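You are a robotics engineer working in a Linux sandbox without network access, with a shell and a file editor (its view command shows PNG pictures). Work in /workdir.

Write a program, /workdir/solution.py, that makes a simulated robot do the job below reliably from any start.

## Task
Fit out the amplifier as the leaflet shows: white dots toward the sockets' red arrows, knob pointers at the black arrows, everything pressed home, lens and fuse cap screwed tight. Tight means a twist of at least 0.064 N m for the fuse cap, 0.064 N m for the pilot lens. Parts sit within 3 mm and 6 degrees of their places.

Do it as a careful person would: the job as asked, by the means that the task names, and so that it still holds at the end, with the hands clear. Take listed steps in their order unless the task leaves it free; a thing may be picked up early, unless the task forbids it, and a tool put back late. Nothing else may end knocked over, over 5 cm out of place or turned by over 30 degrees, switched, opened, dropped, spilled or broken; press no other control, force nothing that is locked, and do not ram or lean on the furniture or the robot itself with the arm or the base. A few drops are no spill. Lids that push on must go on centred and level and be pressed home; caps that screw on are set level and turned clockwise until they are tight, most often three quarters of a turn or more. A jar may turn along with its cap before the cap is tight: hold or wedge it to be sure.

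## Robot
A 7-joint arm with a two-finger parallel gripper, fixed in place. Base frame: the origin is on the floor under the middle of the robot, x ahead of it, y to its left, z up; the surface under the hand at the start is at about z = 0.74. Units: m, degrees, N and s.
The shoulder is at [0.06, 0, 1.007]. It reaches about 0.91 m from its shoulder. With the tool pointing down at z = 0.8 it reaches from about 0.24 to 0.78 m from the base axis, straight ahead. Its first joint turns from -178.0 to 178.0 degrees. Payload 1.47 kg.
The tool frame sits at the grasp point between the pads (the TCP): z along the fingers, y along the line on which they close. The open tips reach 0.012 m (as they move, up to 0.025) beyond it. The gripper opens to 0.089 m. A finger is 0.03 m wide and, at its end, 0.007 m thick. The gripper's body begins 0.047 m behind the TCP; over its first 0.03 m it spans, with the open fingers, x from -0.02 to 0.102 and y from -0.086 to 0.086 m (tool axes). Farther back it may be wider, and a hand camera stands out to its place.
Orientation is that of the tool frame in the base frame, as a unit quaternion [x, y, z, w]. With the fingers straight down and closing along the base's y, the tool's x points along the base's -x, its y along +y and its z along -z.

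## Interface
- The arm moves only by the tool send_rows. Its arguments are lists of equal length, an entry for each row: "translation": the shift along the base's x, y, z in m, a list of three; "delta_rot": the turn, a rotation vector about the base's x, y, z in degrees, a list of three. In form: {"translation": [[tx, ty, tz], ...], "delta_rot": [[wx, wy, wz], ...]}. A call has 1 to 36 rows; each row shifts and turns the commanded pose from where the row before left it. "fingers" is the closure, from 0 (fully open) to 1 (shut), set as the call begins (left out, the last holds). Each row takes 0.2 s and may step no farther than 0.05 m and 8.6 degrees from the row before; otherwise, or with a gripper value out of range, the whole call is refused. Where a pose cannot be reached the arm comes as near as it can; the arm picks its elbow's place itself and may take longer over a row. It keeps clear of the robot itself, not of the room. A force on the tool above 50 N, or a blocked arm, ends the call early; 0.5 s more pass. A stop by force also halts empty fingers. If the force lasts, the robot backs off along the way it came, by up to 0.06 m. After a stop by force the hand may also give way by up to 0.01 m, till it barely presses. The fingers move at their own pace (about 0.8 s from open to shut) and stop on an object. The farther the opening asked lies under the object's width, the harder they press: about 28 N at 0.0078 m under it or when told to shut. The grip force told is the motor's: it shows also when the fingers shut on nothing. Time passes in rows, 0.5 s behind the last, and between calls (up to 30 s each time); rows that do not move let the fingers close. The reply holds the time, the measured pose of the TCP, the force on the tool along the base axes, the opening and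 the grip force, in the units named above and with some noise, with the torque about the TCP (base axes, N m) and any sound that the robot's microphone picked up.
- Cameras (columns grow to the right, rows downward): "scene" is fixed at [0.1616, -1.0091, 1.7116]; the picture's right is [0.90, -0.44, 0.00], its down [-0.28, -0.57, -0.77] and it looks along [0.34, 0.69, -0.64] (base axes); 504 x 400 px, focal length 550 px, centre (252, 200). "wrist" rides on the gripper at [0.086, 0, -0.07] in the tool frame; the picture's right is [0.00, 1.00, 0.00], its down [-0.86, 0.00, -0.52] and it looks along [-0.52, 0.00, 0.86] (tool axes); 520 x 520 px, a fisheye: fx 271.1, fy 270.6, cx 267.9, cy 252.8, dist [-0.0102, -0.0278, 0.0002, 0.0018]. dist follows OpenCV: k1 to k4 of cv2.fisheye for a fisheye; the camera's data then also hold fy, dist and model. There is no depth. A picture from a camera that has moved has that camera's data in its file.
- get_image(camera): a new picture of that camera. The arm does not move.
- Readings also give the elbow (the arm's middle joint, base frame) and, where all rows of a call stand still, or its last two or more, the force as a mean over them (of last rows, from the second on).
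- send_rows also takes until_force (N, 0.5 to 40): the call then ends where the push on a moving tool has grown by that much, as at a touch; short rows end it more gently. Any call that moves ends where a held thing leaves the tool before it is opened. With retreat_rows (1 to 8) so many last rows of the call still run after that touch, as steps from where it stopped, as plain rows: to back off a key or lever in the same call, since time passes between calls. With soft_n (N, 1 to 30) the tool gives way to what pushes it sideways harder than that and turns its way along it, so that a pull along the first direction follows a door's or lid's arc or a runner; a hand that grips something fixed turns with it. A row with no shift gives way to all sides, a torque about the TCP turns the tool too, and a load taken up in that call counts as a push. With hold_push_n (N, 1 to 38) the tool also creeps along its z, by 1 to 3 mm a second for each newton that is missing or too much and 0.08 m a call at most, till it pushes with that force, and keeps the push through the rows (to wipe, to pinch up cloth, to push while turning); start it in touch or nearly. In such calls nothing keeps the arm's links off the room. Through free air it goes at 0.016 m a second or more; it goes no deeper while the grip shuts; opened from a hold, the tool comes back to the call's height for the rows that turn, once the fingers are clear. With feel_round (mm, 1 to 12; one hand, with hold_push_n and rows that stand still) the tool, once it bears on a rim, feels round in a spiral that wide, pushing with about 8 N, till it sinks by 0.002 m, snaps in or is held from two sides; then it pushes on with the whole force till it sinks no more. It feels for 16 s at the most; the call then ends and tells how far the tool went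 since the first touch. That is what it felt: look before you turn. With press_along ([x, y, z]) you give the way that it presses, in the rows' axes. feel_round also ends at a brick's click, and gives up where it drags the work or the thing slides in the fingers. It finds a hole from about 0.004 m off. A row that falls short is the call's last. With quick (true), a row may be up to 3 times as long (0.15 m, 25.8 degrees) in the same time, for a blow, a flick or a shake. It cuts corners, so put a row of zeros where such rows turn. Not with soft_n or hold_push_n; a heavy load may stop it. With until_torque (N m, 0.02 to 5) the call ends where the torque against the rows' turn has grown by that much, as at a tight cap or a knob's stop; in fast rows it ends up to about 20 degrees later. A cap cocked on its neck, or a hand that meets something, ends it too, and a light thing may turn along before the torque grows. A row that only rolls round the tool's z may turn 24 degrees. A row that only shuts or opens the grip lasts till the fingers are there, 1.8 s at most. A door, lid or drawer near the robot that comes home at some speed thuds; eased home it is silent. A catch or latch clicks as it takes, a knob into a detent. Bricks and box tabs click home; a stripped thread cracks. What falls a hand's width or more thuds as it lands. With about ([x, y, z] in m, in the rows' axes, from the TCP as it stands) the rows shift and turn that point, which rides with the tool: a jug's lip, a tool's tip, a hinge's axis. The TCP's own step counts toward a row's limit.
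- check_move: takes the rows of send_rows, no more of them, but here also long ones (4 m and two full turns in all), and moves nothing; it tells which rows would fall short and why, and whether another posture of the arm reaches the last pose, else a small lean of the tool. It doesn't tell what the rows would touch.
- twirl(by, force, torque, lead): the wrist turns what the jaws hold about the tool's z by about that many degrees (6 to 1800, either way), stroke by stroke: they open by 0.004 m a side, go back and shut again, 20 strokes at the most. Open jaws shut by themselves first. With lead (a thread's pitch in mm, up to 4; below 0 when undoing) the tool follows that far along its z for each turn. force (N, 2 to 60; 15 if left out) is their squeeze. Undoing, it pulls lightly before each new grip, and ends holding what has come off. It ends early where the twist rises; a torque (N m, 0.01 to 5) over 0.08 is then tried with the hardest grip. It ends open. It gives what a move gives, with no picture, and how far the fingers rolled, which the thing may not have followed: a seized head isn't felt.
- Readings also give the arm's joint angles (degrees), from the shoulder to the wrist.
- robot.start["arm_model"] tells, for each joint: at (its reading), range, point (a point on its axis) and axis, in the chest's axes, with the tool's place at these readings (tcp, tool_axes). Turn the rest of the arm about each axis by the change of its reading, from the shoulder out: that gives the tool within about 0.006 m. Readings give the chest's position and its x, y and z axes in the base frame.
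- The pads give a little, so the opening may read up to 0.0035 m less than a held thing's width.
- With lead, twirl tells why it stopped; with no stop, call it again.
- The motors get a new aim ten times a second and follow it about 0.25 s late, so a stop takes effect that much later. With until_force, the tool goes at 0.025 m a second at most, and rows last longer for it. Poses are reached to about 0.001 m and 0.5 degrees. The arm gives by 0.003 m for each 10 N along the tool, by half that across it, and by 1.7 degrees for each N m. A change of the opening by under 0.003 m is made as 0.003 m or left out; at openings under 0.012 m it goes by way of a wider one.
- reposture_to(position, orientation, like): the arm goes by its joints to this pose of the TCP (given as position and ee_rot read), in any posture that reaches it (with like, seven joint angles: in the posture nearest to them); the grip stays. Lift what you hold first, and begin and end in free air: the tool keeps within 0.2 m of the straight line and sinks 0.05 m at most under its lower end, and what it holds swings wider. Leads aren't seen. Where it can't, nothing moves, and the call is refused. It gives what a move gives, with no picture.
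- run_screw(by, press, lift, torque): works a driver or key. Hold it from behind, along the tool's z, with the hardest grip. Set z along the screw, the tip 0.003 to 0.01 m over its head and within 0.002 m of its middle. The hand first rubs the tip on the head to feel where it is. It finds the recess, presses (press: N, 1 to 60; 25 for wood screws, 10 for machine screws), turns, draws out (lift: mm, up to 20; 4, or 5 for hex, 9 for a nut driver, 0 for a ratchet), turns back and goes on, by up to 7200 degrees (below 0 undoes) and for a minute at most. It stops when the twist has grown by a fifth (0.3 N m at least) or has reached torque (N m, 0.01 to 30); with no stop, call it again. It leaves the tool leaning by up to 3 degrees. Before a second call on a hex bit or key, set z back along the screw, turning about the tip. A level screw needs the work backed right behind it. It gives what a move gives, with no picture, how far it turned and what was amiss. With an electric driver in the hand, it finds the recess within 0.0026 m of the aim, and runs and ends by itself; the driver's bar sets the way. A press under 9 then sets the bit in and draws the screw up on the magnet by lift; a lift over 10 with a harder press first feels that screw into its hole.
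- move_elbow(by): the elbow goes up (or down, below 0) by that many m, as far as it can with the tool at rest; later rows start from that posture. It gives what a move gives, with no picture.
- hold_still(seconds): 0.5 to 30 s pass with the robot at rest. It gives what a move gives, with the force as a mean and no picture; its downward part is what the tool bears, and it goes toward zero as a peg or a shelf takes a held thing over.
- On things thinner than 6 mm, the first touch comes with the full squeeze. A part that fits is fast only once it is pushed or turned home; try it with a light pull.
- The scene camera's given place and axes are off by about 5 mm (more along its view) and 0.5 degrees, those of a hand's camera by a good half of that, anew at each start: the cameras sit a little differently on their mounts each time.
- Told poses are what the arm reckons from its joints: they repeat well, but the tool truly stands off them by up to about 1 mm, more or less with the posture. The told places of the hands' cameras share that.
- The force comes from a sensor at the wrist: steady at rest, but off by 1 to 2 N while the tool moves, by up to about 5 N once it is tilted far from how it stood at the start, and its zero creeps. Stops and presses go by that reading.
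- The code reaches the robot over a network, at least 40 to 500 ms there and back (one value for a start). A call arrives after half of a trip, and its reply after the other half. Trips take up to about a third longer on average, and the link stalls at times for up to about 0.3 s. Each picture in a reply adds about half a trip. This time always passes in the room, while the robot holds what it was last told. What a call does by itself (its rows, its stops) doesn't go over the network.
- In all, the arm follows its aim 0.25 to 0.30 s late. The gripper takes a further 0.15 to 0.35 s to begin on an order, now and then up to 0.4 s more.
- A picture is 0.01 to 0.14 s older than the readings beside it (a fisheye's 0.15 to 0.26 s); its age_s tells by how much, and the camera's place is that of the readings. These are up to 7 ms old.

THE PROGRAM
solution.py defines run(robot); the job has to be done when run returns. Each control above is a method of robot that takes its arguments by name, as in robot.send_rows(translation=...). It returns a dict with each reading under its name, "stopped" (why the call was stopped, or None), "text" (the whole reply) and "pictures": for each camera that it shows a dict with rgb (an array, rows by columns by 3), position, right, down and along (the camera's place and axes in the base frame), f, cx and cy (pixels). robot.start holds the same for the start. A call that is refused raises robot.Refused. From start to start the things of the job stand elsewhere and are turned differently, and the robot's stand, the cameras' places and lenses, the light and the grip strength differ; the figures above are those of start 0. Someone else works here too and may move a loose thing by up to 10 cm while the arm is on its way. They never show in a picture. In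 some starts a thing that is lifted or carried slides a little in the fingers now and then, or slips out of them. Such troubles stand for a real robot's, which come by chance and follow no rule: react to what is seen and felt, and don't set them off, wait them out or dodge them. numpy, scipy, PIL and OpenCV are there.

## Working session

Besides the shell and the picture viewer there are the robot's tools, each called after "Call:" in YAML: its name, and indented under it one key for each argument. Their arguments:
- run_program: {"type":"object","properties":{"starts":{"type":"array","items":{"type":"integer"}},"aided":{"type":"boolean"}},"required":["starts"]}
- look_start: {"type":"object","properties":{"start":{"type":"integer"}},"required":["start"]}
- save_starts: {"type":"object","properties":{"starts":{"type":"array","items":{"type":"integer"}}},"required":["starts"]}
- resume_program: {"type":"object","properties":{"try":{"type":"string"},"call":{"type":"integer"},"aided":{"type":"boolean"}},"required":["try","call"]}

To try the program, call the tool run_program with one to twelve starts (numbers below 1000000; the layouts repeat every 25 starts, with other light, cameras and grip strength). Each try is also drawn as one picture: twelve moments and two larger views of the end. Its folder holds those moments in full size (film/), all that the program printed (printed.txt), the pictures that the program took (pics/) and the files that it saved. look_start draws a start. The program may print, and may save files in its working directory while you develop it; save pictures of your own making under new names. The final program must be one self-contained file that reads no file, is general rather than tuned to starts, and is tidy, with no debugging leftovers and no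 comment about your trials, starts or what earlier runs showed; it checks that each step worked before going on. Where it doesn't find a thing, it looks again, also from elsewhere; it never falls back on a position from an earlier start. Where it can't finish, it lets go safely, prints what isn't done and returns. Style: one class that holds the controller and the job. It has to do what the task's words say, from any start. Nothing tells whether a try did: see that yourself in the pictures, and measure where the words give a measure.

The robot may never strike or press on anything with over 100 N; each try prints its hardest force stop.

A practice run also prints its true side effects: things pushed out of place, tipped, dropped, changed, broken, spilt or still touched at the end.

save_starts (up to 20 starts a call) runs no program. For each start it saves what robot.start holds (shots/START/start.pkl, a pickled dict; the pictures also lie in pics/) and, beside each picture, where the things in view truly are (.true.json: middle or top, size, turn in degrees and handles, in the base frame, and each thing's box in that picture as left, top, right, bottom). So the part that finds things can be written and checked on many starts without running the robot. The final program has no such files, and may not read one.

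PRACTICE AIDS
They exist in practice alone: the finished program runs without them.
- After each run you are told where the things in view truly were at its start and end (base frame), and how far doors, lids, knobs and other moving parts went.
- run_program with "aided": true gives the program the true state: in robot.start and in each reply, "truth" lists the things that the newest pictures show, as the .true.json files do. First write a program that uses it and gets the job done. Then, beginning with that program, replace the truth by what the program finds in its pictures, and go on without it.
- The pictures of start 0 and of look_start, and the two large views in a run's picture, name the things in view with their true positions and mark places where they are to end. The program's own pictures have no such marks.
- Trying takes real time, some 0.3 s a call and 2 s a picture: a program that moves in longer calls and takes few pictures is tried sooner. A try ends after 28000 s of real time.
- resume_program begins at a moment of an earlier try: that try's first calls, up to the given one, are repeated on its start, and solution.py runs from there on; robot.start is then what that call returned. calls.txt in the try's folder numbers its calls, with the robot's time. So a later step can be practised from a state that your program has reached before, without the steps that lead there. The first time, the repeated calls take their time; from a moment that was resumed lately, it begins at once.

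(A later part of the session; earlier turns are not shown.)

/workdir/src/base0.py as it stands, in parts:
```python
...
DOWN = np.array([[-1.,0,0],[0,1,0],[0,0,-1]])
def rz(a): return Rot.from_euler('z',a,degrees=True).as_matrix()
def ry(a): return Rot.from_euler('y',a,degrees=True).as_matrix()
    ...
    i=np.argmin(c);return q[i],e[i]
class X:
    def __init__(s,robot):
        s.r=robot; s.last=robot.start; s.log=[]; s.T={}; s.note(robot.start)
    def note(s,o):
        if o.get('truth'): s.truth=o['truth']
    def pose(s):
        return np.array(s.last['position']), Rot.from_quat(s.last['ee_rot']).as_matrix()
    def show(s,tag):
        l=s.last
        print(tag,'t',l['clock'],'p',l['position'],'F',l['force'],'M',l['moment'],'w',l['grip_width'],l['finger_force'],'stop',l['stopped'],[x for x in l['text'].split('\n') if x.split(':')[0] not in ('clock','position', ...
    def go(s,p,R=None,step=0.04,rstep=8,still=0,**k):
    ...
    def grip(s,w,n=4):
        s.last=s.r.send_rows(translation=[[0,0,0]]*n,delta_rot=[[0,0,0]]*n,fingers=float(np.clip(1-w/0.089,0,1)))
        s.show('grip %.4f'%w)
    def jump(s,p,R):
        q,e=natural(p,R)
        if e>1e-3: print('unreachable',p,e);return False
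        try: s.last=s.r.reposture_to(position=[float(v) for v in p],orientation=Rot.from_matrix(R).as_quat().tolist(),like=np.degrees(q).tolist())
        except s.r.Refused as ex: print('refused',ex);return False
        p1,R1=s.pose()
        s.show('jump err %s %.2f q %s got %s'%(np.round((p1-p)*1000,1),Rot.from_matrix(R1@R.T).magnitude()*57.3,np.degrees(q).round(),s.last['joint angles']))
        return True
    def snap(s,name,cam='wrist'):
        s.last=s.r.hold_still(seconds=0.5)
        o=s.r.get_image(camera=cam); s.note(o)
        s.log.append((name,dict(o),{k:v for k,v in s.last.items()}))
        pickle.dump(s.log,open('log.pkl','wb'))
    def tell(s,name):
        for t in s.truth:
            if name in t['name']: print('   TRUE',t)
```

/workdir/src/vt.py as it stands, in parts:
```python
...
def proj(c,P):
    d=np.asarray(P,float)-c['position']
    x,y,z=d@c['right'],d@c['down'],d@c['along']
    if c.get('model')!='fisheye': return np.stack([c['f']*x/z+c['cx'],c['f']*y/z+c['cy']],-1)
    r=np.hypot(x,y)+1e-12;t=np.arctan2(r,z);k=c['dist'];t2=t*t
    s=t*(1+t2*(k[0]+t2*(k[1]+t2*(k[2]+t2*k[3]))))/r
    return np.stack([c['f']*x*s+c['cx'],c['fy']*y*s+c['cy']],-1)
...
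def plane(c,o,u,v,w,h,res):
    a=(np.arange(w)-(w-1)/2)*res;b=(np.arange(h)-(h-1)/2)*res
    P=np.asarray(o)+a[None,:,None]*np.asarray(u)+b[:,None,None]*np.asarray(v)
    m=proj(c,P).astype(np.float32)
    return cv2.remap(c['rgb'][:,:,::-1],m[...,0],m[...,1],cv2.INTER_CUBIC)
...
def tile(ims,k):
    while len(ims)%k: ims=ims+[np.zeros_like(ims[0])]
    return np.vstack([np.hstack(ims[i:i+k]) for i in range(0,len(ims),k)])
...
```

View /workdir/tmp/006_start0.png

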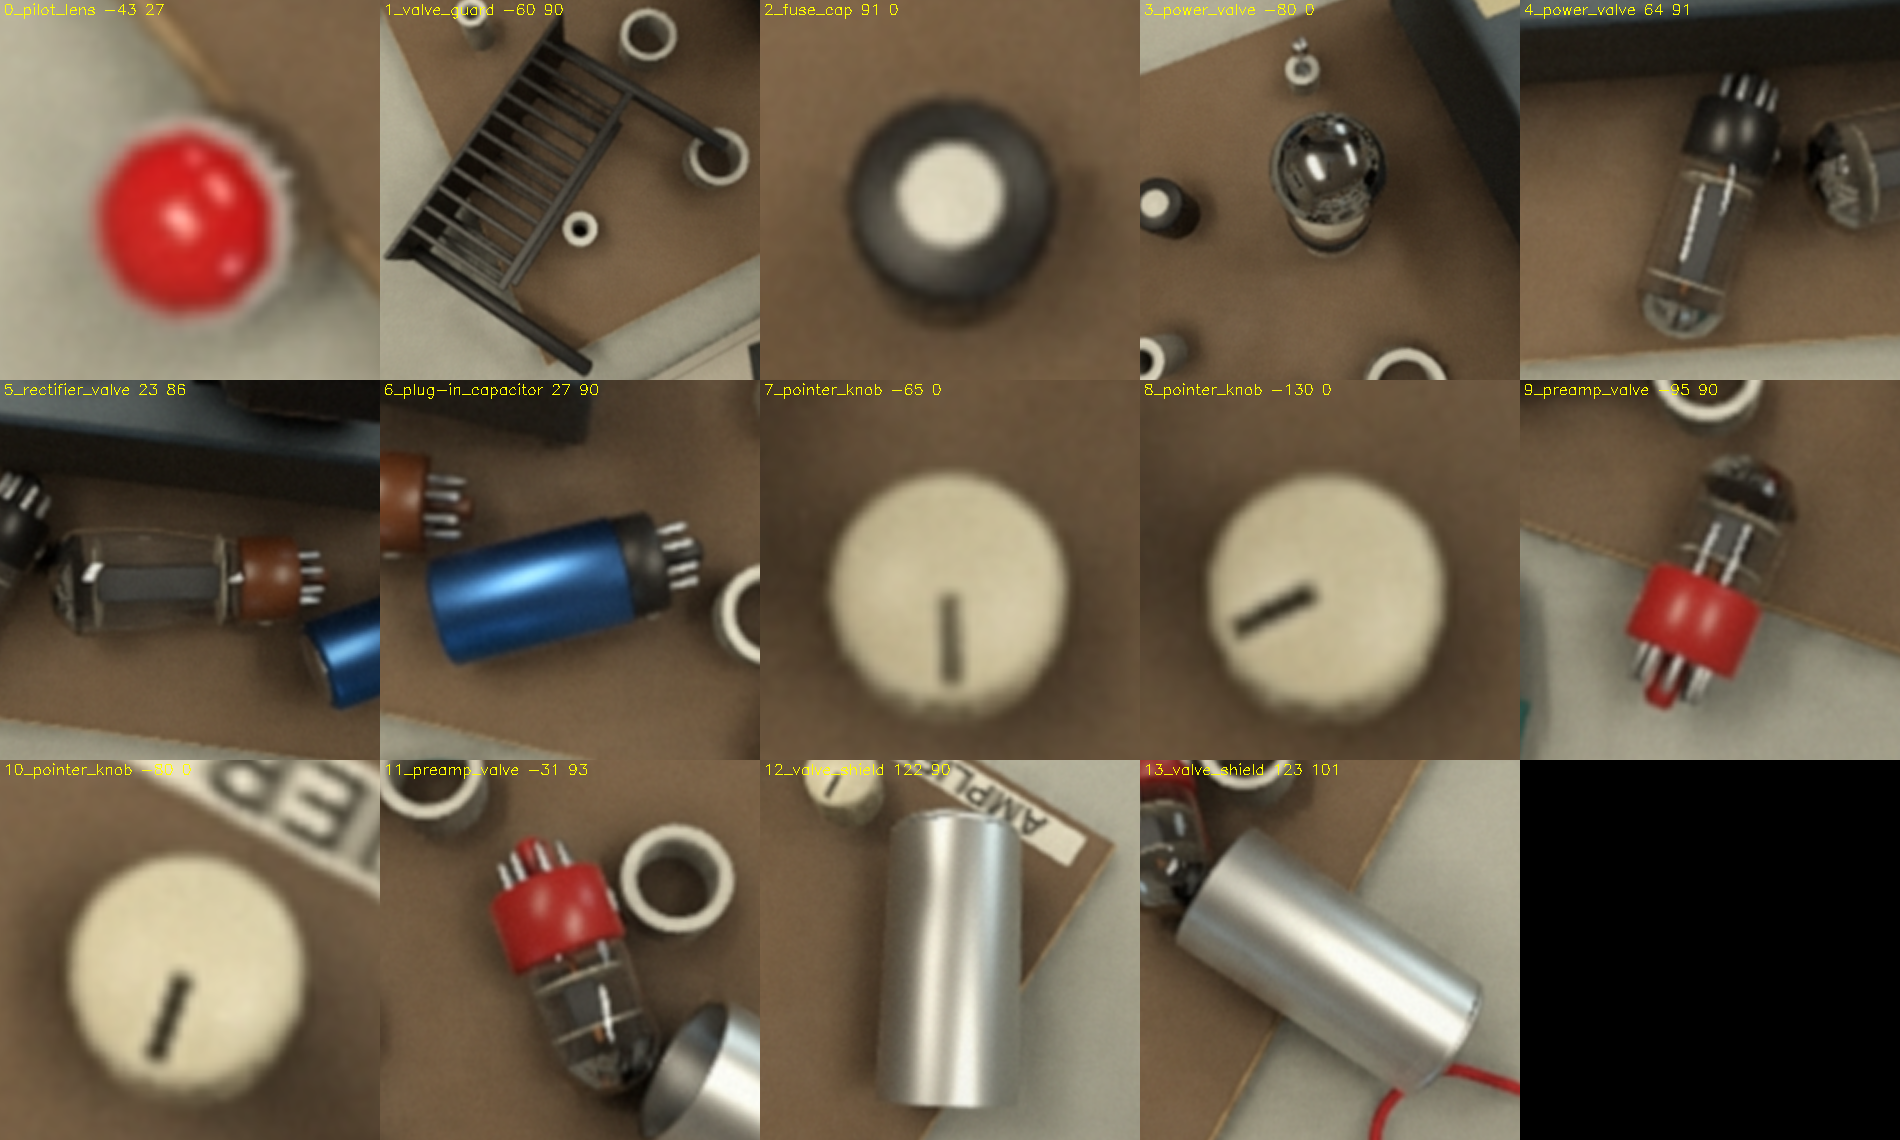

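View /workdir/tmp/006_start12.png

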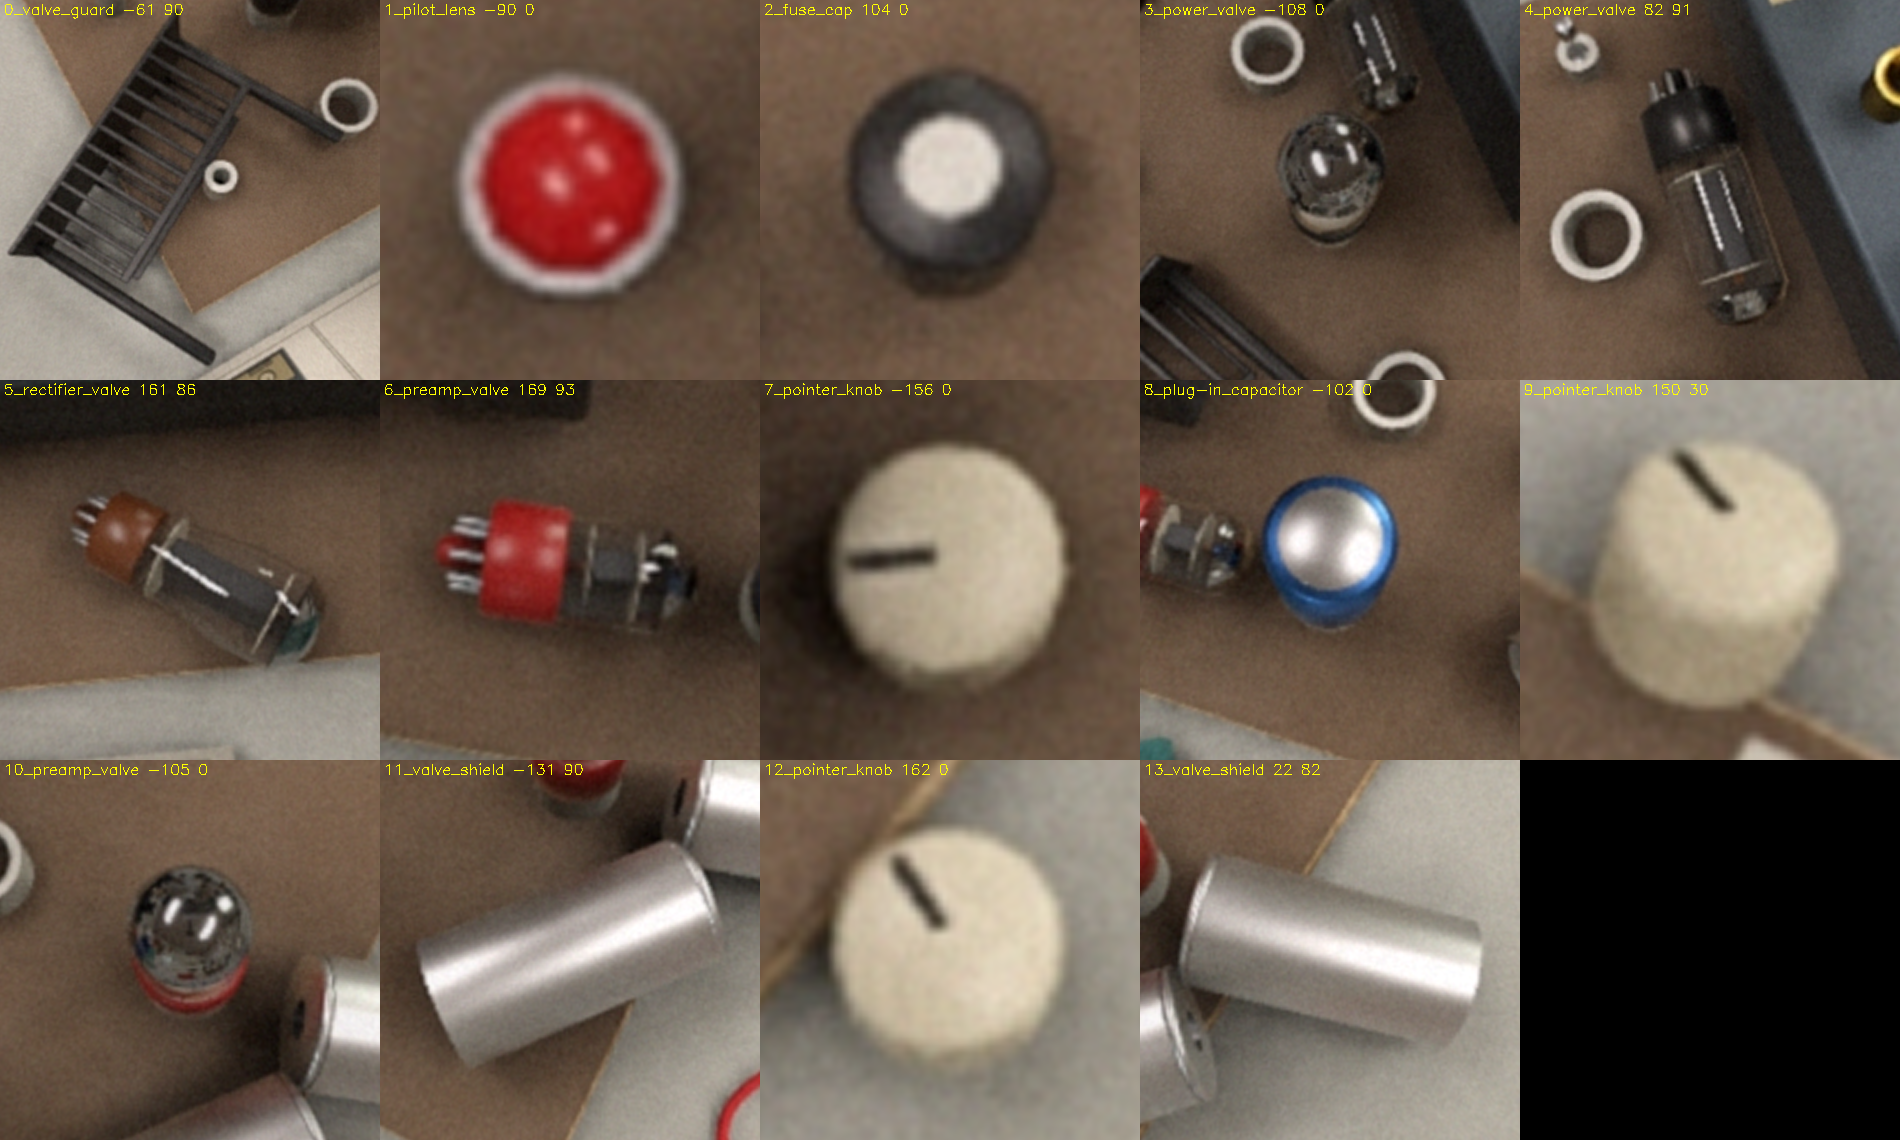

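```bash
cd /workdir; python3 - <<'E'
s=open('src/base0.py').read()
s=s.replace("        print(tag,'t'","        log(tag,'t'").replace("print('unreachable'","log('unreachable'").replace("print('refused'","log('refused'").replace("print('   TRUE'","log('   TRUE'")
s=s.replace("class X:","def log(*a):\n    with open('log.txt','a') as f: print(*a,file=f)\nclass X:")
open('src/base0.py','w').write(s)
E
cat src/base0.py - > solution.py <<'E'
def run(robot):
    x=X(robot)
    k=0
    for y in (-0.17,-0.02,0.13):
        for a in (180,100,30,-30,-100):
            R=rz(a)@DOWN
            c=np.array([0.56,y,0])
            p=c-R[:,0]*0.04;p[2]=0.92
            if x.jump(p+[0,0,0.04],R):
                x.go(p,R);x.snap('v%d'%k);k+=1
    # low side views from the front
    for y in (-0.3,-0.17,-0.08,0.04,0.13,0.25):
        R=rz(20)@ry(-35)@DOWN
        p=np.array([0.47,y,0.89])
        if x.jump(p+[0,0,0.04],R):
            x.go(p,R);x.snap('s%d'%k);k+=1
    for y in (-0.13,-0.08,0.0,0.1):
        R=rz(180)@DOWN
        p=np.array([0.46,y,0.865])
        if x.jump(p+[0,0,0.07],R):
            x.go(p,R);x.snap('c%d'%k);k+=1
            x.go(p+[0,0,0.07],R)
    x.jump([0.3,0,0.9],rz(180)@DOWN)
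    for w in (0.089,0.06,0.04,0.03,0.02,0.01,0):
        x.grip(w);x.snap('g%d'%(w*1000))
    x.go([0.3,0,0.79]);x.go([0.3,0,0.75],step=0.002,until_force=3)
    x.go([0.3,0,0.79]);x.grip(0.03);x.go([0.3,0,0.75],step=0.002,until_force=3)
    x.go([0.3,0,0.79]);x.grip(0.06);x.go([0.3,0,0.745],step=0.002,until_force=3)
    x.go([0.3,0,0.79]);x.grip(0.089);x.go([0.3,0,0.74],step=0.002,until_force=3)
    x.go([0.3,0,0.9])
E
```

```text
(no output)
```

Call:
run_program:
  starts: [6]
  aided: true

```text
start 6: the program ran to its end; ended at 192 s after 138 calls; force stops 0; side effects: none; picture: runs/007_start6/film.png
truly, at the start (base frame, m): plug-in capacitor middle [0.743, 0.197, 0.764], turned -144.0 degrees; rectifier valve middle [0.715, -0.019, 0.766], turned -144.0 degrees; preamp valve middle [0.729, 0.141, 0.763], turned 5.0 degrees; preamp valve middle [0.712, 0.36, 0.755], turned 116.0 degrees; power valve middle [0.642, -0.213, 0.763], turned -94.0 degrees; power valve middle [0.455, -0.283, 0.762], turned 114.0 degrees; valve shield middle [0.549, 0.258, 0.768], turned -135.0 degrees; valve shield middle [0.735, 0.265, 0.767], turned -109.0 degrees; valve guard middle [0.64, -0.325, 0.798], turned 0.0 degrees; fuse cap middle [0.51, -0.28, 0.76], turned -54.0 degrees; pilot lens middle [0.462, -0.351, 0.757], turned -150.0 degrees; pointer knob middle [0.55, 0.19, 0.756], turned -65.0 degrees; pointer knob middle [0.492, 0.19, 0.756], turned -130.0 degrees; pointer knob middle [0.458, 0.29, 0.756], turned 74.0 degrees; amplifier chassis middle [0.565, -0.02, 0.809], turned -90.0 degrees; brown kit board middle [0.605, -0.02, 0.757], turned -90.0 degrees
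truly, at the end (base frame, m): cartridge fuse middle [0.49, -0.23, 0.764], turned -90.0 degrees; plug-in capacitor middle [0.743, 0.197, 0.764], turned -144.0 degrees; rectifier valve middle [0.715, -0.019, 0.766], turned -144.0 degrees; preamp valve middle [0.729, 0.141, 0.763], turned 5.0 degrees; preamp valve middle [0.712, 0.36, 0.755], turned 116.0 degrees; power valve middle [0.642, -0.213, 0.763], turned -94.0 degrees; power valve middle [0.455, -0.283, 0.762], turned 114.0 degrees; valve shield middle [0.549, 0.258, 0.768], turned -135.0 degrees; valve shield middle [0.735, 0.265, 0.767], turned -109.0 degrees; valve guard middle [0.64, -0.325, 0.798], turned 0.0 degrees; fuse cap middle [0.51, -0.28, 0.76], turned -54.0 degrees; pilot lens middle [0.462, -0.351, 0.757], turned -150.0 degrees; pointer knob middle [0.55, 0.19, 0.756], turned -65.0 degrees; pointer knob middle [0.492, 0.19, 0.756], turned -130.0 degrees; pointer knob middle [0.458, 0.29, 0.756], turned 74.0 degrees; amplifier chassis middle [0.565, -0.02, 0.809], turned -90.0 degrees
```

```bash
cd /workdir; grep -c jump runs/007_start6/log.txt; grep -E "unreach|refus" runs/007_start6/log.txt; tail -20 runs/007_start6/log.txt | cut -c1-260; python3 - <<'E'
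import sys;sys.path.insert(0,'src')
from vt import *
L=pickle.load(open('runs/007_start6/log.pkl','rb'))
print([n for n,_,_ in L])
D={n:o['pictures']['wrist'] for n,o,l in L}
ims=[cv2.resize(D[n]['rgb'][::-1,::-1,::-1],None,fx=1.25,fy=1.25,interpolation=cv2.INTER_CUBIC) for n in D if n[0]=='s']
cv2.imwrite('tmp/a.png',tile(ims,3))
E
```

```text
26
jump err [-0.2 -0.   0.2] 0.16 q [ -0. -45.   0. 165.   0.  60.   0.] got [0.0, -45.4, 0.0, 165.2, 0.0, 60.2, 0.1] t 141.6 p [0.2998, -0.0, 0.9002] F [0.5, -0.3, 0.1] M [0.04, 0.07, 0.01] w 0.0888 0.0 stop None 
grip 0.0890 t 143.1 p [0.2998, -0.0, 0.9002] F [0.6, 0.1, 0.0] M [-0.01, 0.08, 0.01] w 0.0888 0.1 stop None ['mean force: [0.51, -0.09, 0.2]']
grip 0.0600 t 146.6 p [0.2998, -0.0, 0.9002] F [0.5, -0.2, 0.2] M [0.03, 0.07, 0.01] w 0.06 0.2 stop None ['mean force: [0.5, -0.1, 0.16]']
grip 0.0400 t 149.8 p [0.2998, -0.0, 0.9002] F [0.8, -0.2, 0.4] M [0.02, 0.11, 0.01] w 0.04 0.1 stop None ['mean force: [0.49, -0.11, 0.16]']
grip 0.0300 t 153.1 p [0.2998, -0.0, 0.9002] F [0.3, -0.3, 0.2] M [0.04, 0.04, 0.01] w 0.03 0.0 stop None ['mean force: [0.45, -0.13, 0.2]']
grip 0.0200 t 156.5 p [0.2998, -0.0, 0.9002] F [0.6, -0.3, 0.3] M [0.05, 0.08, 0.01] w 0.02 0.0 stop None ['mean force: [0.43, -0.13, 0.15]']
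grip 0.0100 t 159.5 p [0.2998, -0.0, 0.9002] F [0.4, 0.0, 0.3] M [0.0, 0.05, 0.01] w 0.01 0.0 stop None ['mean force: [0.36, -0.13, 0.13]']
grip 0.0000 t 162.8 p [0.2998, -0.0, 0.9002] F [0.3, -0.1, 0.0] M [0.01, 0.04, 0.01] w 0.0 22.5 stop None ['mean force: [0.35, -0.14, 0.14]']
go err [ 0.8  0.4 -0.2] 0.16 t 165.5 p [0.3008, 0.0004, 0.7898] F [-0.5, 0.3, -0.4] M [-0.05, -0.08, 0.01] w 0.0 22.4 stop None 
go err [ 0.7  0.2 13.7] 0.16 t 169.1 p [0.3007, 0.0002, 0.7637] F [0.2, 0.0, 0.1] M [0.0, 0.03, 0.01] w 0.0 22.9 stop stopped in row 15: the force on the tool changed by as much as was asked; the commanded pose now lies on the row's line, as far along as the t
go err [-0.3  0.1 -0.5] 0.11 t 170.0 p [0.2997, 0.0001, 0.7895] F [-0.1, -0.3, -0.1] M [0.04, -0.01, 0.01] w 0.0 22.7 stop None 
grip 0.0300 t 172.1 p [0.2998, 0.0002, 0.7894] F [-0.4, -0.1, -0.2] M [0.02, -0.07, 0.01] w 0.03 0.1 stop None ['mean force: [-0.25, -0.17, -0.21]']
go err [ 0.  -0.3 14.5] 0.11 t 175.7 p [0.3, -0.0003, 0.7645] F [0.1, 0.6, 1.0] M [-0.09, 0.0, 0.02] w 0.03 0.1 stop stopped in row 15: the force on the tool changed by as much as was asked; the commanded pose now lies on the row's line, as far along as the to
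go err [-1.  -0.  -0.5] 0.11 t 176.6 p [0.299, -0.0, 0.7895] F [-0.1, -0.3, -0.1] M [0.03, -0.01, 0.01] w 0.03 0.1 stop None 
grip 0.0600 t 178.5 p [0.2991, 0.0004, 0.7897] F [0.1, -0.3, -0.1] M [0.05, 0.01, 0.01] w 0.06 0.1 stop None ['mean force: [0.16, -0.18, -0.31]']
go err [-0.1  0.1 15.5] 0.00 t 182.6 p [0.2999, 0.0001, 0.7605] F [0.0, 0.1, 0.1] M [-0.01, 0.02, 0.0] w 0.06 0.0 stop stopped in row 17: the force on the tool changed by as much as was asked; the commanded pose now lies on the row's line, as far along as the 
go err [-0.8  0.1 -0.6] 0.11 t 183.5 p [0.2992, 0.0001, 0.7894] F [0.4, -0.1, -0.2] M [0.0, 0.06, 0.01] w 0.06 0.1 stop None 
grip 0.0890 t 185.6 p [0.2994, 0.0003, 0.7894] F [0.1, -0.1, -0.2] M [0.01, 0.01, 0.01] w 0.0888 0.1 stop None ['mean force: [0.1, -0.16, -0.24]']
go err [-0.4  0.  11.6] 0.00 t 190.5 p [0.2996, 0.0, 0.7516] F [0.2, 0.2, 0.4] M [-0.04, 0.02, 0.01] w 0.0888 0.2 stop stopped in row 21: the force on the tool changed by as much as was asked; the commanded pose now lies on the row's line, as far along as the 
go err [-1.2 -0.1 -0.3] 0.11 t 192.0 p [0.2988, -0.0001, 0.8997] F [-0.2, 0.1, -0.6] M [-0.03, -0.05, 0.01] w 0.0888 0.1 stop None 
['v0', 'v1', 'v2', 'v3', 'v4', 'v5', 'v6', 'v7', 'v8', 'v9', 'v10', 'v11', 'v12', 'v13', 'v14', 's15', 's16', 's17', 's18', 's19', 's20', 'c21', 'c22', 'c23', 'c24', 'g89', 'g60', 'g40', 'g30', 'g20', 'g10', 'g0']
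```

View /workdir/tmp/a.png

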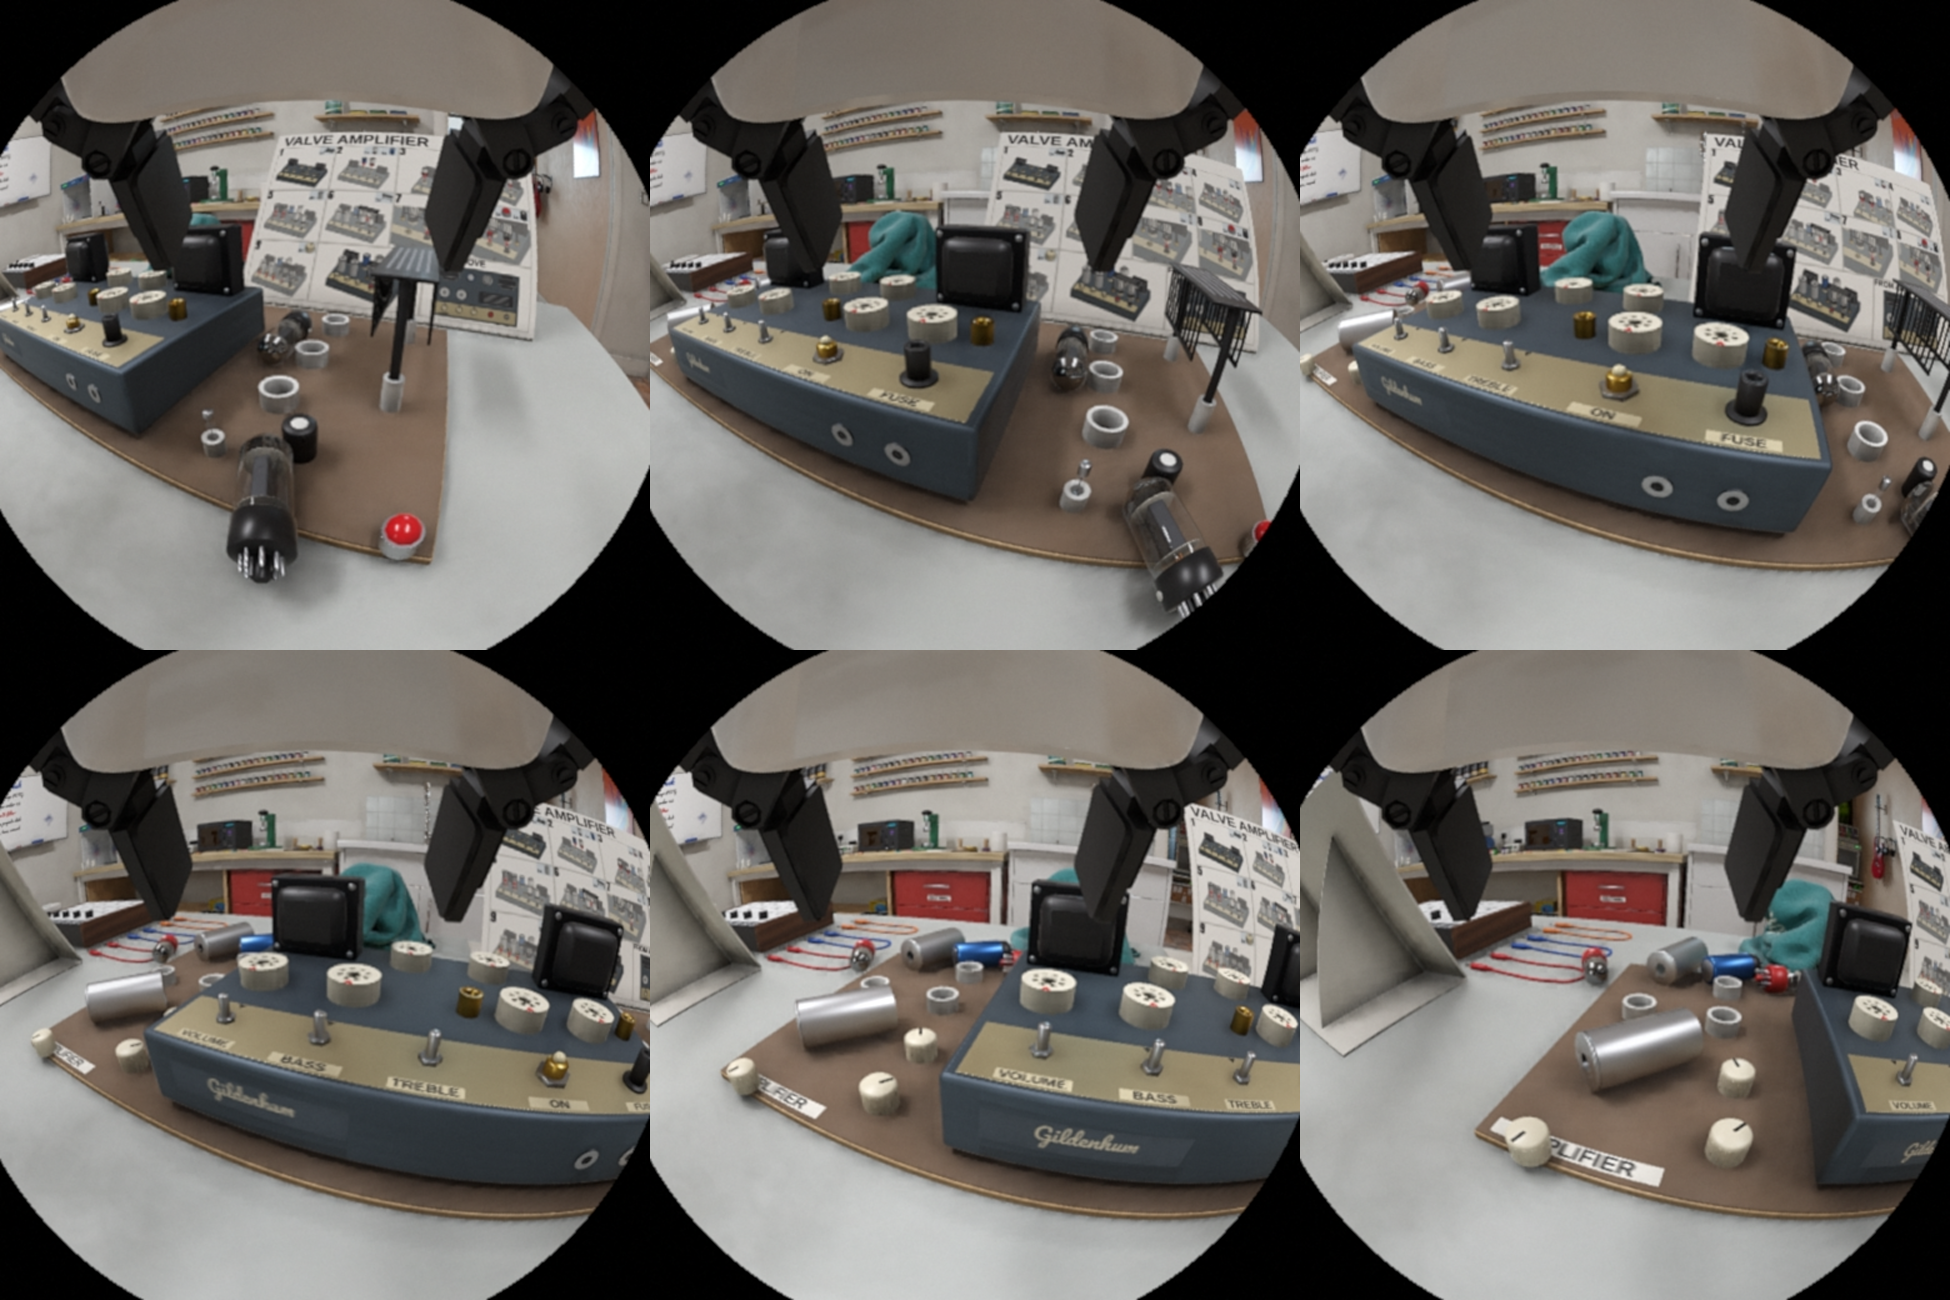

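```bash
cd /workdir
python3 - <<'E'
import sys;sys.path.insert(0,'src')
from vt import *
L=pickle.load(open('runs/007_start6/log.pkl','rb'))
D={n:o['pictures']['wrist'] for n,o,l in L}
def grid(im,o,res):
    h,w=im.shape[:2]
    for v in np.arange(-0.4,0.4,0.02):
        X=int(round((w-1)/2-v/res));Y=int(round((h-1)/2-v/res))
        if 0<=X<w: cv2.line(im,(X,0),(X,8),(0,255,255),1);cv2.putText(im,'%d'%round(v*1000),(X-12,20),0,0.35,(0,255,255),1)
        if 0<=Y<h: cv2.line(im,(0,Y),(8,Y),(0,255,255),1);cv2.putText(im,'%d'%round(v*1000),(10,Y+4),0,0.35,(0,255,255),1)
    return im
o=np.array([0.565,-0.02,0.812])
a=np.mean([plane(D[n],o,[0,-1,0],[-1,0,0],1900,560,0.0004).astype(float) for n in ('v5','v7')],0).astype(np.uint8)
o[2]=0.763
b=np.hstack([plane(D['v10'],o+[0.04,0,0],[0,-1,0],[-1,0,0],1900,800,0.0004)[:,:950],plane(D['v0'],o+[0.04,0,0],[0,-1,0],[-1,0,0],1900,800,0.0004)[:,950:]])
cv2.imwrite('tmp/a.png',np.vstack([grid(a,o,0.0004),grid(b,o,0.0004)]))
E
```

```text
(no output)
```

View /workdir/tmp/a.png

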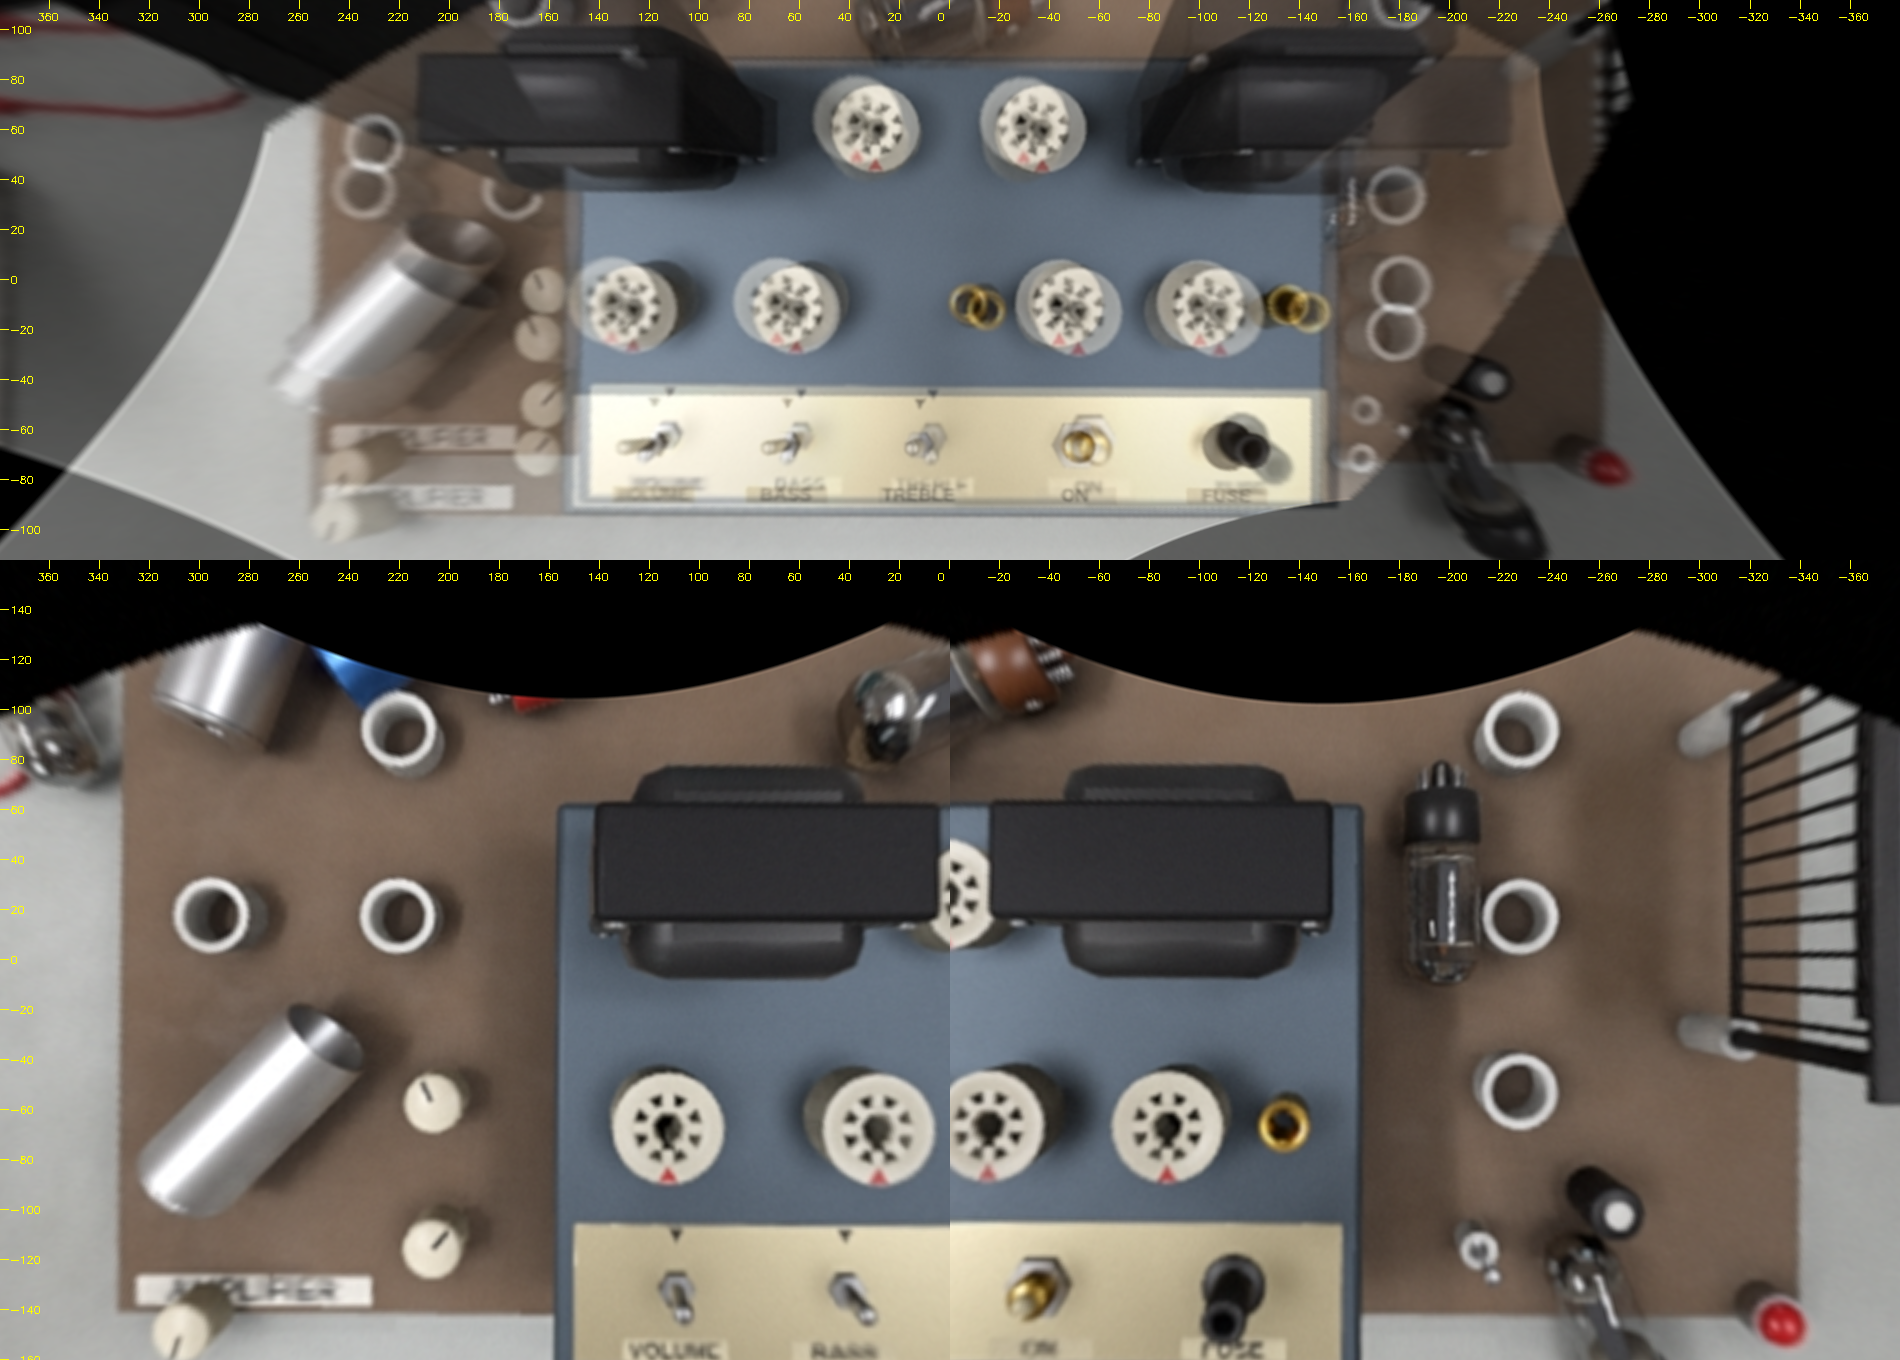

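```bash
cd /workdir; cat > ba1.py <<'E'
import sys;sys.path.insert(0,'src')
from vt import *
from scipy.optimize import least_squares
from scipy.spatial.transform import Rotation as Rot
np.set_printoptions(precision=2,suppress=True,linewidth=160)
L=pickle.load(open('runs/007_start6/log.pkl','rb'))
D={n:o['pictures']['wrist'] for n,o,l in L if n[0] in 'vc'}
O=np.array([0.565,-0.02,0])
F=[(-12,130,812),(-12,64,812),(-12,-48,812),(-12,-104,812),(60,33,812),(60,-33,812),(60,225,762),(60,300,762),(135,225,762),(-10,-225,762),(60,-225,762),(135,-225,762)]
F=np.array(F)/1000.
def fix(c,h):
    A=np.array([c['right'],c['down'],c['along']]).T
    B=A@Rot.from_rotvec(h[3:6]).as_matrix()
    d=dict(c);d['position']=c['position']+A@h[:3];d['right'],d['down'],d['along']=B.T
    return d
res=0.0002
g=(np.arange(201)-100)*res;r=np.hypot(g[None],g[:,None]);an=np.arctan2(g[None],g[:,None])
sock=np.where(r<0.0172,1.,0.5);sock[r<0.0042]=0.1
for k in range(8):
    a=(k+.5)*np.pi/4;sock[np.hypot(g[None]-0.0087*np.sin(a),g[:,None]-0.0087*np.cos(a))<0.0018]=0.1
ring=((r<0.0145)&(r>0.0112))*1.
sock=cv2.GaussianBlur(sock,(0,0),3).astype(np.float32);ring=cv2.GaussianBlur(ring,(0,0),3).astype(np.float32)
ms=(r<0.014).astype(np.float32);mr=(r<0.017).astype(np.float32)
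h=np.zeros(6)
for it in range(4):
    obs=[]
    for n,c0 in D.items():
        c=fix(c0,h)
        for j,f in enumerate(F):
            d=f+O-c['position'];uv=proj(c,f+O)
            if -d[2]/np.linalg.norm(d)<0.65 or np.hypot(*(uv-[260,260]))>235 or uv[1]>400: continue
            S=50 if it==0 else 15
            p=plane(c,f+O,[0,-1,0],[-1,0,0],201+2*S,201+2*S,res).astype(np.float32).mean(2)
            m=cv2.matchTemplate(p,sock if j<6 else ring,cv2.TM_CCOEFF_NORMED,mask=ms if j<6 else mr)
            y,x=np.unravel_index(np.argmax(m),m.shape)
            if m[y,x]<0.6: continue
            obs.append((n,j,proj(c,f+O+[-(y-S)*res,-(x-S)*res,0]),m[y,x]))
    def fun(v):
        C={n:fix(c,v[:6]) for n,c in D.items()};P=v[6:].reshape(-1,3)+O
        return np.concatenate([proj(C[n],P[j])-uv for n,j,uv,_ in obs])
    s=least_squares(fun,np.r_[h,F.ravel()],loss='soft_l1',f_scale=0.5,x_scale=0.001)
    h=s.x[:6];F=s.x[6:].reshape(-1,3)
    print(len(obs),np.median(np.abs(s.fun)),np.std(s.fun),h[:3]*1000,np.degrees(h[3:]))
print(F*1000)
r=s.fun.reshape(-1,2)
for n in D:
    k=[i for i,o in enumerate(obs) if o[0]==n]
    if k: print(n,len(k),r[k].mean(0),r[k].std(0))
pickle.dump(h,open('tmp/h6.pkl','wb'))
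E
python3 ba1.py
```

```text
93 0.1318052577438067 0.23117104424032772 [-2.7  -3.83  4.97] [-0.04 -0.04 -0.36]
91 0.13072466634307034 0.2052006705713605 [-2.71 -0.52 -0.56] [-0.05 -0.04 -0.37]
91 0.09531681558756588 0.21411381110747663 [-2.7  -2.37  2.5 ] [-0.05 -0.04 -0.38]
91 0.1304335950176494 0.21000085344164132 [-2.61 -1.42  1.  ] [-0.03 -0.06 -0.38]
[[  -9.69  124.85  817.77]
 [  -9.75   61.98  817.65]
 [  -9.72  -45.73  817.78]
 [  -9.7   -99.71  817.78]
 [  60.08   31.99  817.57]
 [  60.04  -31.84  817.75]
 [  58.    224.66  761.48]
 [  57.85  299.36  761.75]
 [ 132.84  224.51  761.2 ]
 [ -11.71 -224.17  762.26]
 [  58.08 -224.34  761.7 ]
 [ 133.08 -224.3   761.37]]
v0 5 [0.13 0.13] [0.12 0.11]
v1 5 [ 0.04 -0.03] [0.2  0.05]
v2 6 [0.12 0.  ] [0.13 0.08]
v3 6 [-0.09 -0.06] [0.23 0.05]
v4 5 [-0.02  0.24] [0.2  0.08]
v5 7 [-0.21 -0.01] [0.1  0.11]
v6 6 [-0.18  0.2 ] [0.18 0.12]
v7 6 [-0.05 -0.05] [0.11 0.14]
v8 7 [-0.08 -0.06] [0.13 0.09]
v9 5 [ 0.26 -0.  ] [0.14 0.23]
v10 4 [ 0.04 -0.13] [0.09 0.1 ]
v11 5 [-0.04  0.16] [0.07 0.12]
v12 6 [ 0.17 -0.17] [0.11 0.13]
v13 6 [-0.1  -0.07] [0.11 0.18]
v14 3 [0.02 0.1 ] [0.03 0.08]
c21 3 [-0.34  0.06] [0.25 0.05]
c22 2 [ 0.52 -0.38] [0.24 0.08]
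c23 2 [ 0.18 -0.56] [0.18 0.21]
c24 2 [0.02 0.24] [0.21 0.25]
```

```bash
cd /workdir
cat src/base0.py - > solution.py <<'E'
def find(x,name,near):
    T=[t for t in x.truth if t['name']==name]
    return min(T,key=lambda t:np.linalg.norm(np.array(t['centre'][:2])-near))
def run(robot):
    x=X(robot)
    O=np.array([0.565,-0.02,0])
    for name,at,sk,w,H,off in (('plug-in capacitor',(0.7,0.205),(60,32),0.033,0.08,0),('preamp valve',(0.625,0.28),(-10,125),0.028,0.07,0),('power valve',(0.625,-0.245),(-10,-100),0.028,0.09,0)):
        log('-----',name)
        R=rz(-30)@DOWN
        x.jump([at[0],at[1],0.93],R);x.snap('pre');t=find(x,name,at);log(t)
        a=t['yaw']+90
        R=rz(a-25)@DOWN
        top=0.749+H
        x.jump([at[0],at[1],0.93],R)
        x.grip(0.05)
        x.go([at[0],at[1],top-0.012],R,step=0.02);x.go([at[0],at[1],top-0.012],R);x.snap('around')
        x.grip(w-0.008,6);x.snap('grip')
        x.go([at[0],at[1],0.97],R,step=0.02);x.snap('held');x.tell(name)
        R=rz(-25)@DOWN
        s=O+[sk[0]/1000,sk[1]/1000,0];z=0.818+H-0.012
        x.jump(s+[0,0,0.98],R)
        x.go(s+[0,0,z+0.01],R,step=0.02);x.go(s+[0,0,z+0.008],R);x.snap('over');x.tell(name)
        x.go(s+[0,0,z-0.02],R,step=0.002,until_force=4);x.snap('touch');x.tell(name)
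        for i in range(2):
            x.last=robot.send_rows(translation=[[0,0,0]]*15,delta_rot=[[0,0,0]]*15,hold_push_n=[15,35][i],**({'feel_round':3} if i==0 else {}));x.show('feel');x.snap('felt');x.tell(name)
        x.grip(0.045);x.snap('open');x.tell(name)
        x.go(s+[0,0,0.98],R,step=0.02);x.snap('after');x.tell(name)
E
```

```text
(no output)
```

Call:
run_program:
  starts: [12]
  aided: true

```text
start 12: the program ran to its end; ended at 201 s after 105 calls; force stops 0; side effects: none; picture: runs/008_start12/film.png
truly, at the start (base frame, m): plug-in capacitor middle [0.7, 0.205, 0.789], turned -102.0 degrees; rectifier valve middle [0.718, -0.07, 0.766], turned 161.0 degrees; preamp valve middle [0.703, 0.142, 0.763], turned 169.0 degrees; preamp valve middle [0.625, 0.28, 0.784], turned -105.0 degrees; power valve middle [0.625, -0.245, 0.794], turned -108.0 degrees; power valve middle [0.555, -0.205, 0.763], turned 82.0 degrees; valve shield middle [0.614, 0.352, 0.765], turned 22.0 degrees; valve shield middle [0.683, 0.306, 0.767], turned -131.0 degrees; valve guard middle [0.7, -0.341, 0.77], turned -61.0 degrees; fuse cap middle [0.5, -0.295, 0.76], turned 104.0 degrees; pilot lens middle [0.49, -0.332, 0.757], turned -90.0 degrees; pointer knob middle [0.561, 0.171, 0.756], turned -156.0 degrees; pointer knob middle [0.447, 0.208, 0.753], turned 150.0 degrees; pointer knob middle [0.496, 0.343, 0.749], turned 162.0 degrees; amplifier chassis middle [0.565, -0.02, 0.809], turned -90.0 degrees; brown kit board middle [0.605, -0.02, 0.757], turned -90.0 degrees
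truly, at the end (base frame, m): cartridge fuse middle [0.49, -0.23, 0.764], turned -90.0 degrees; plug-in capacitor middle [0.628, 0.012, 0.845], turned -86.0 degrees; rectifier valve middle [0.719, -0.07, 0.766], turned 161.0 degrees; preamp valve middle [0.703, 0.142, 0.763], turned 169.0 degrees; preamp valve middle [0.558, 0.105, 0.84], turned -91.0 degrees; power valve middle [0.558, -0.12, 0.85], turned -92.0 degrees; power valve middle [0.556, -0.205, 0.763], turned 82.0 degrees; valve shield middle [0.616, 0.352, 0.764], turned 22.0 degrees; valve shield middle [0.684, 0.306, 0.767], turned -130.0 degrees; valve guard middle [0.7, -0.341, 0.77], turned -61.0 degrees; fuse cap middle [0.5, -0.295, 0.76], turned 104.0 degrees; pilot lens middle [0.49, -0.332, 0.757], turned -90.0 degrees; pointer knob middle [0.561, 0.171, 0.756], turned -156.0 degrees; pointer knob middle [0.447, 0.208, 0.753], turned 150.0 degrees; pointer knob middle [0.496, 0.343, 0.749], turned 162.0 degrees; amplifier chassis middle [0.566, -0.02, 0.809], turned -90.0 degrees
```

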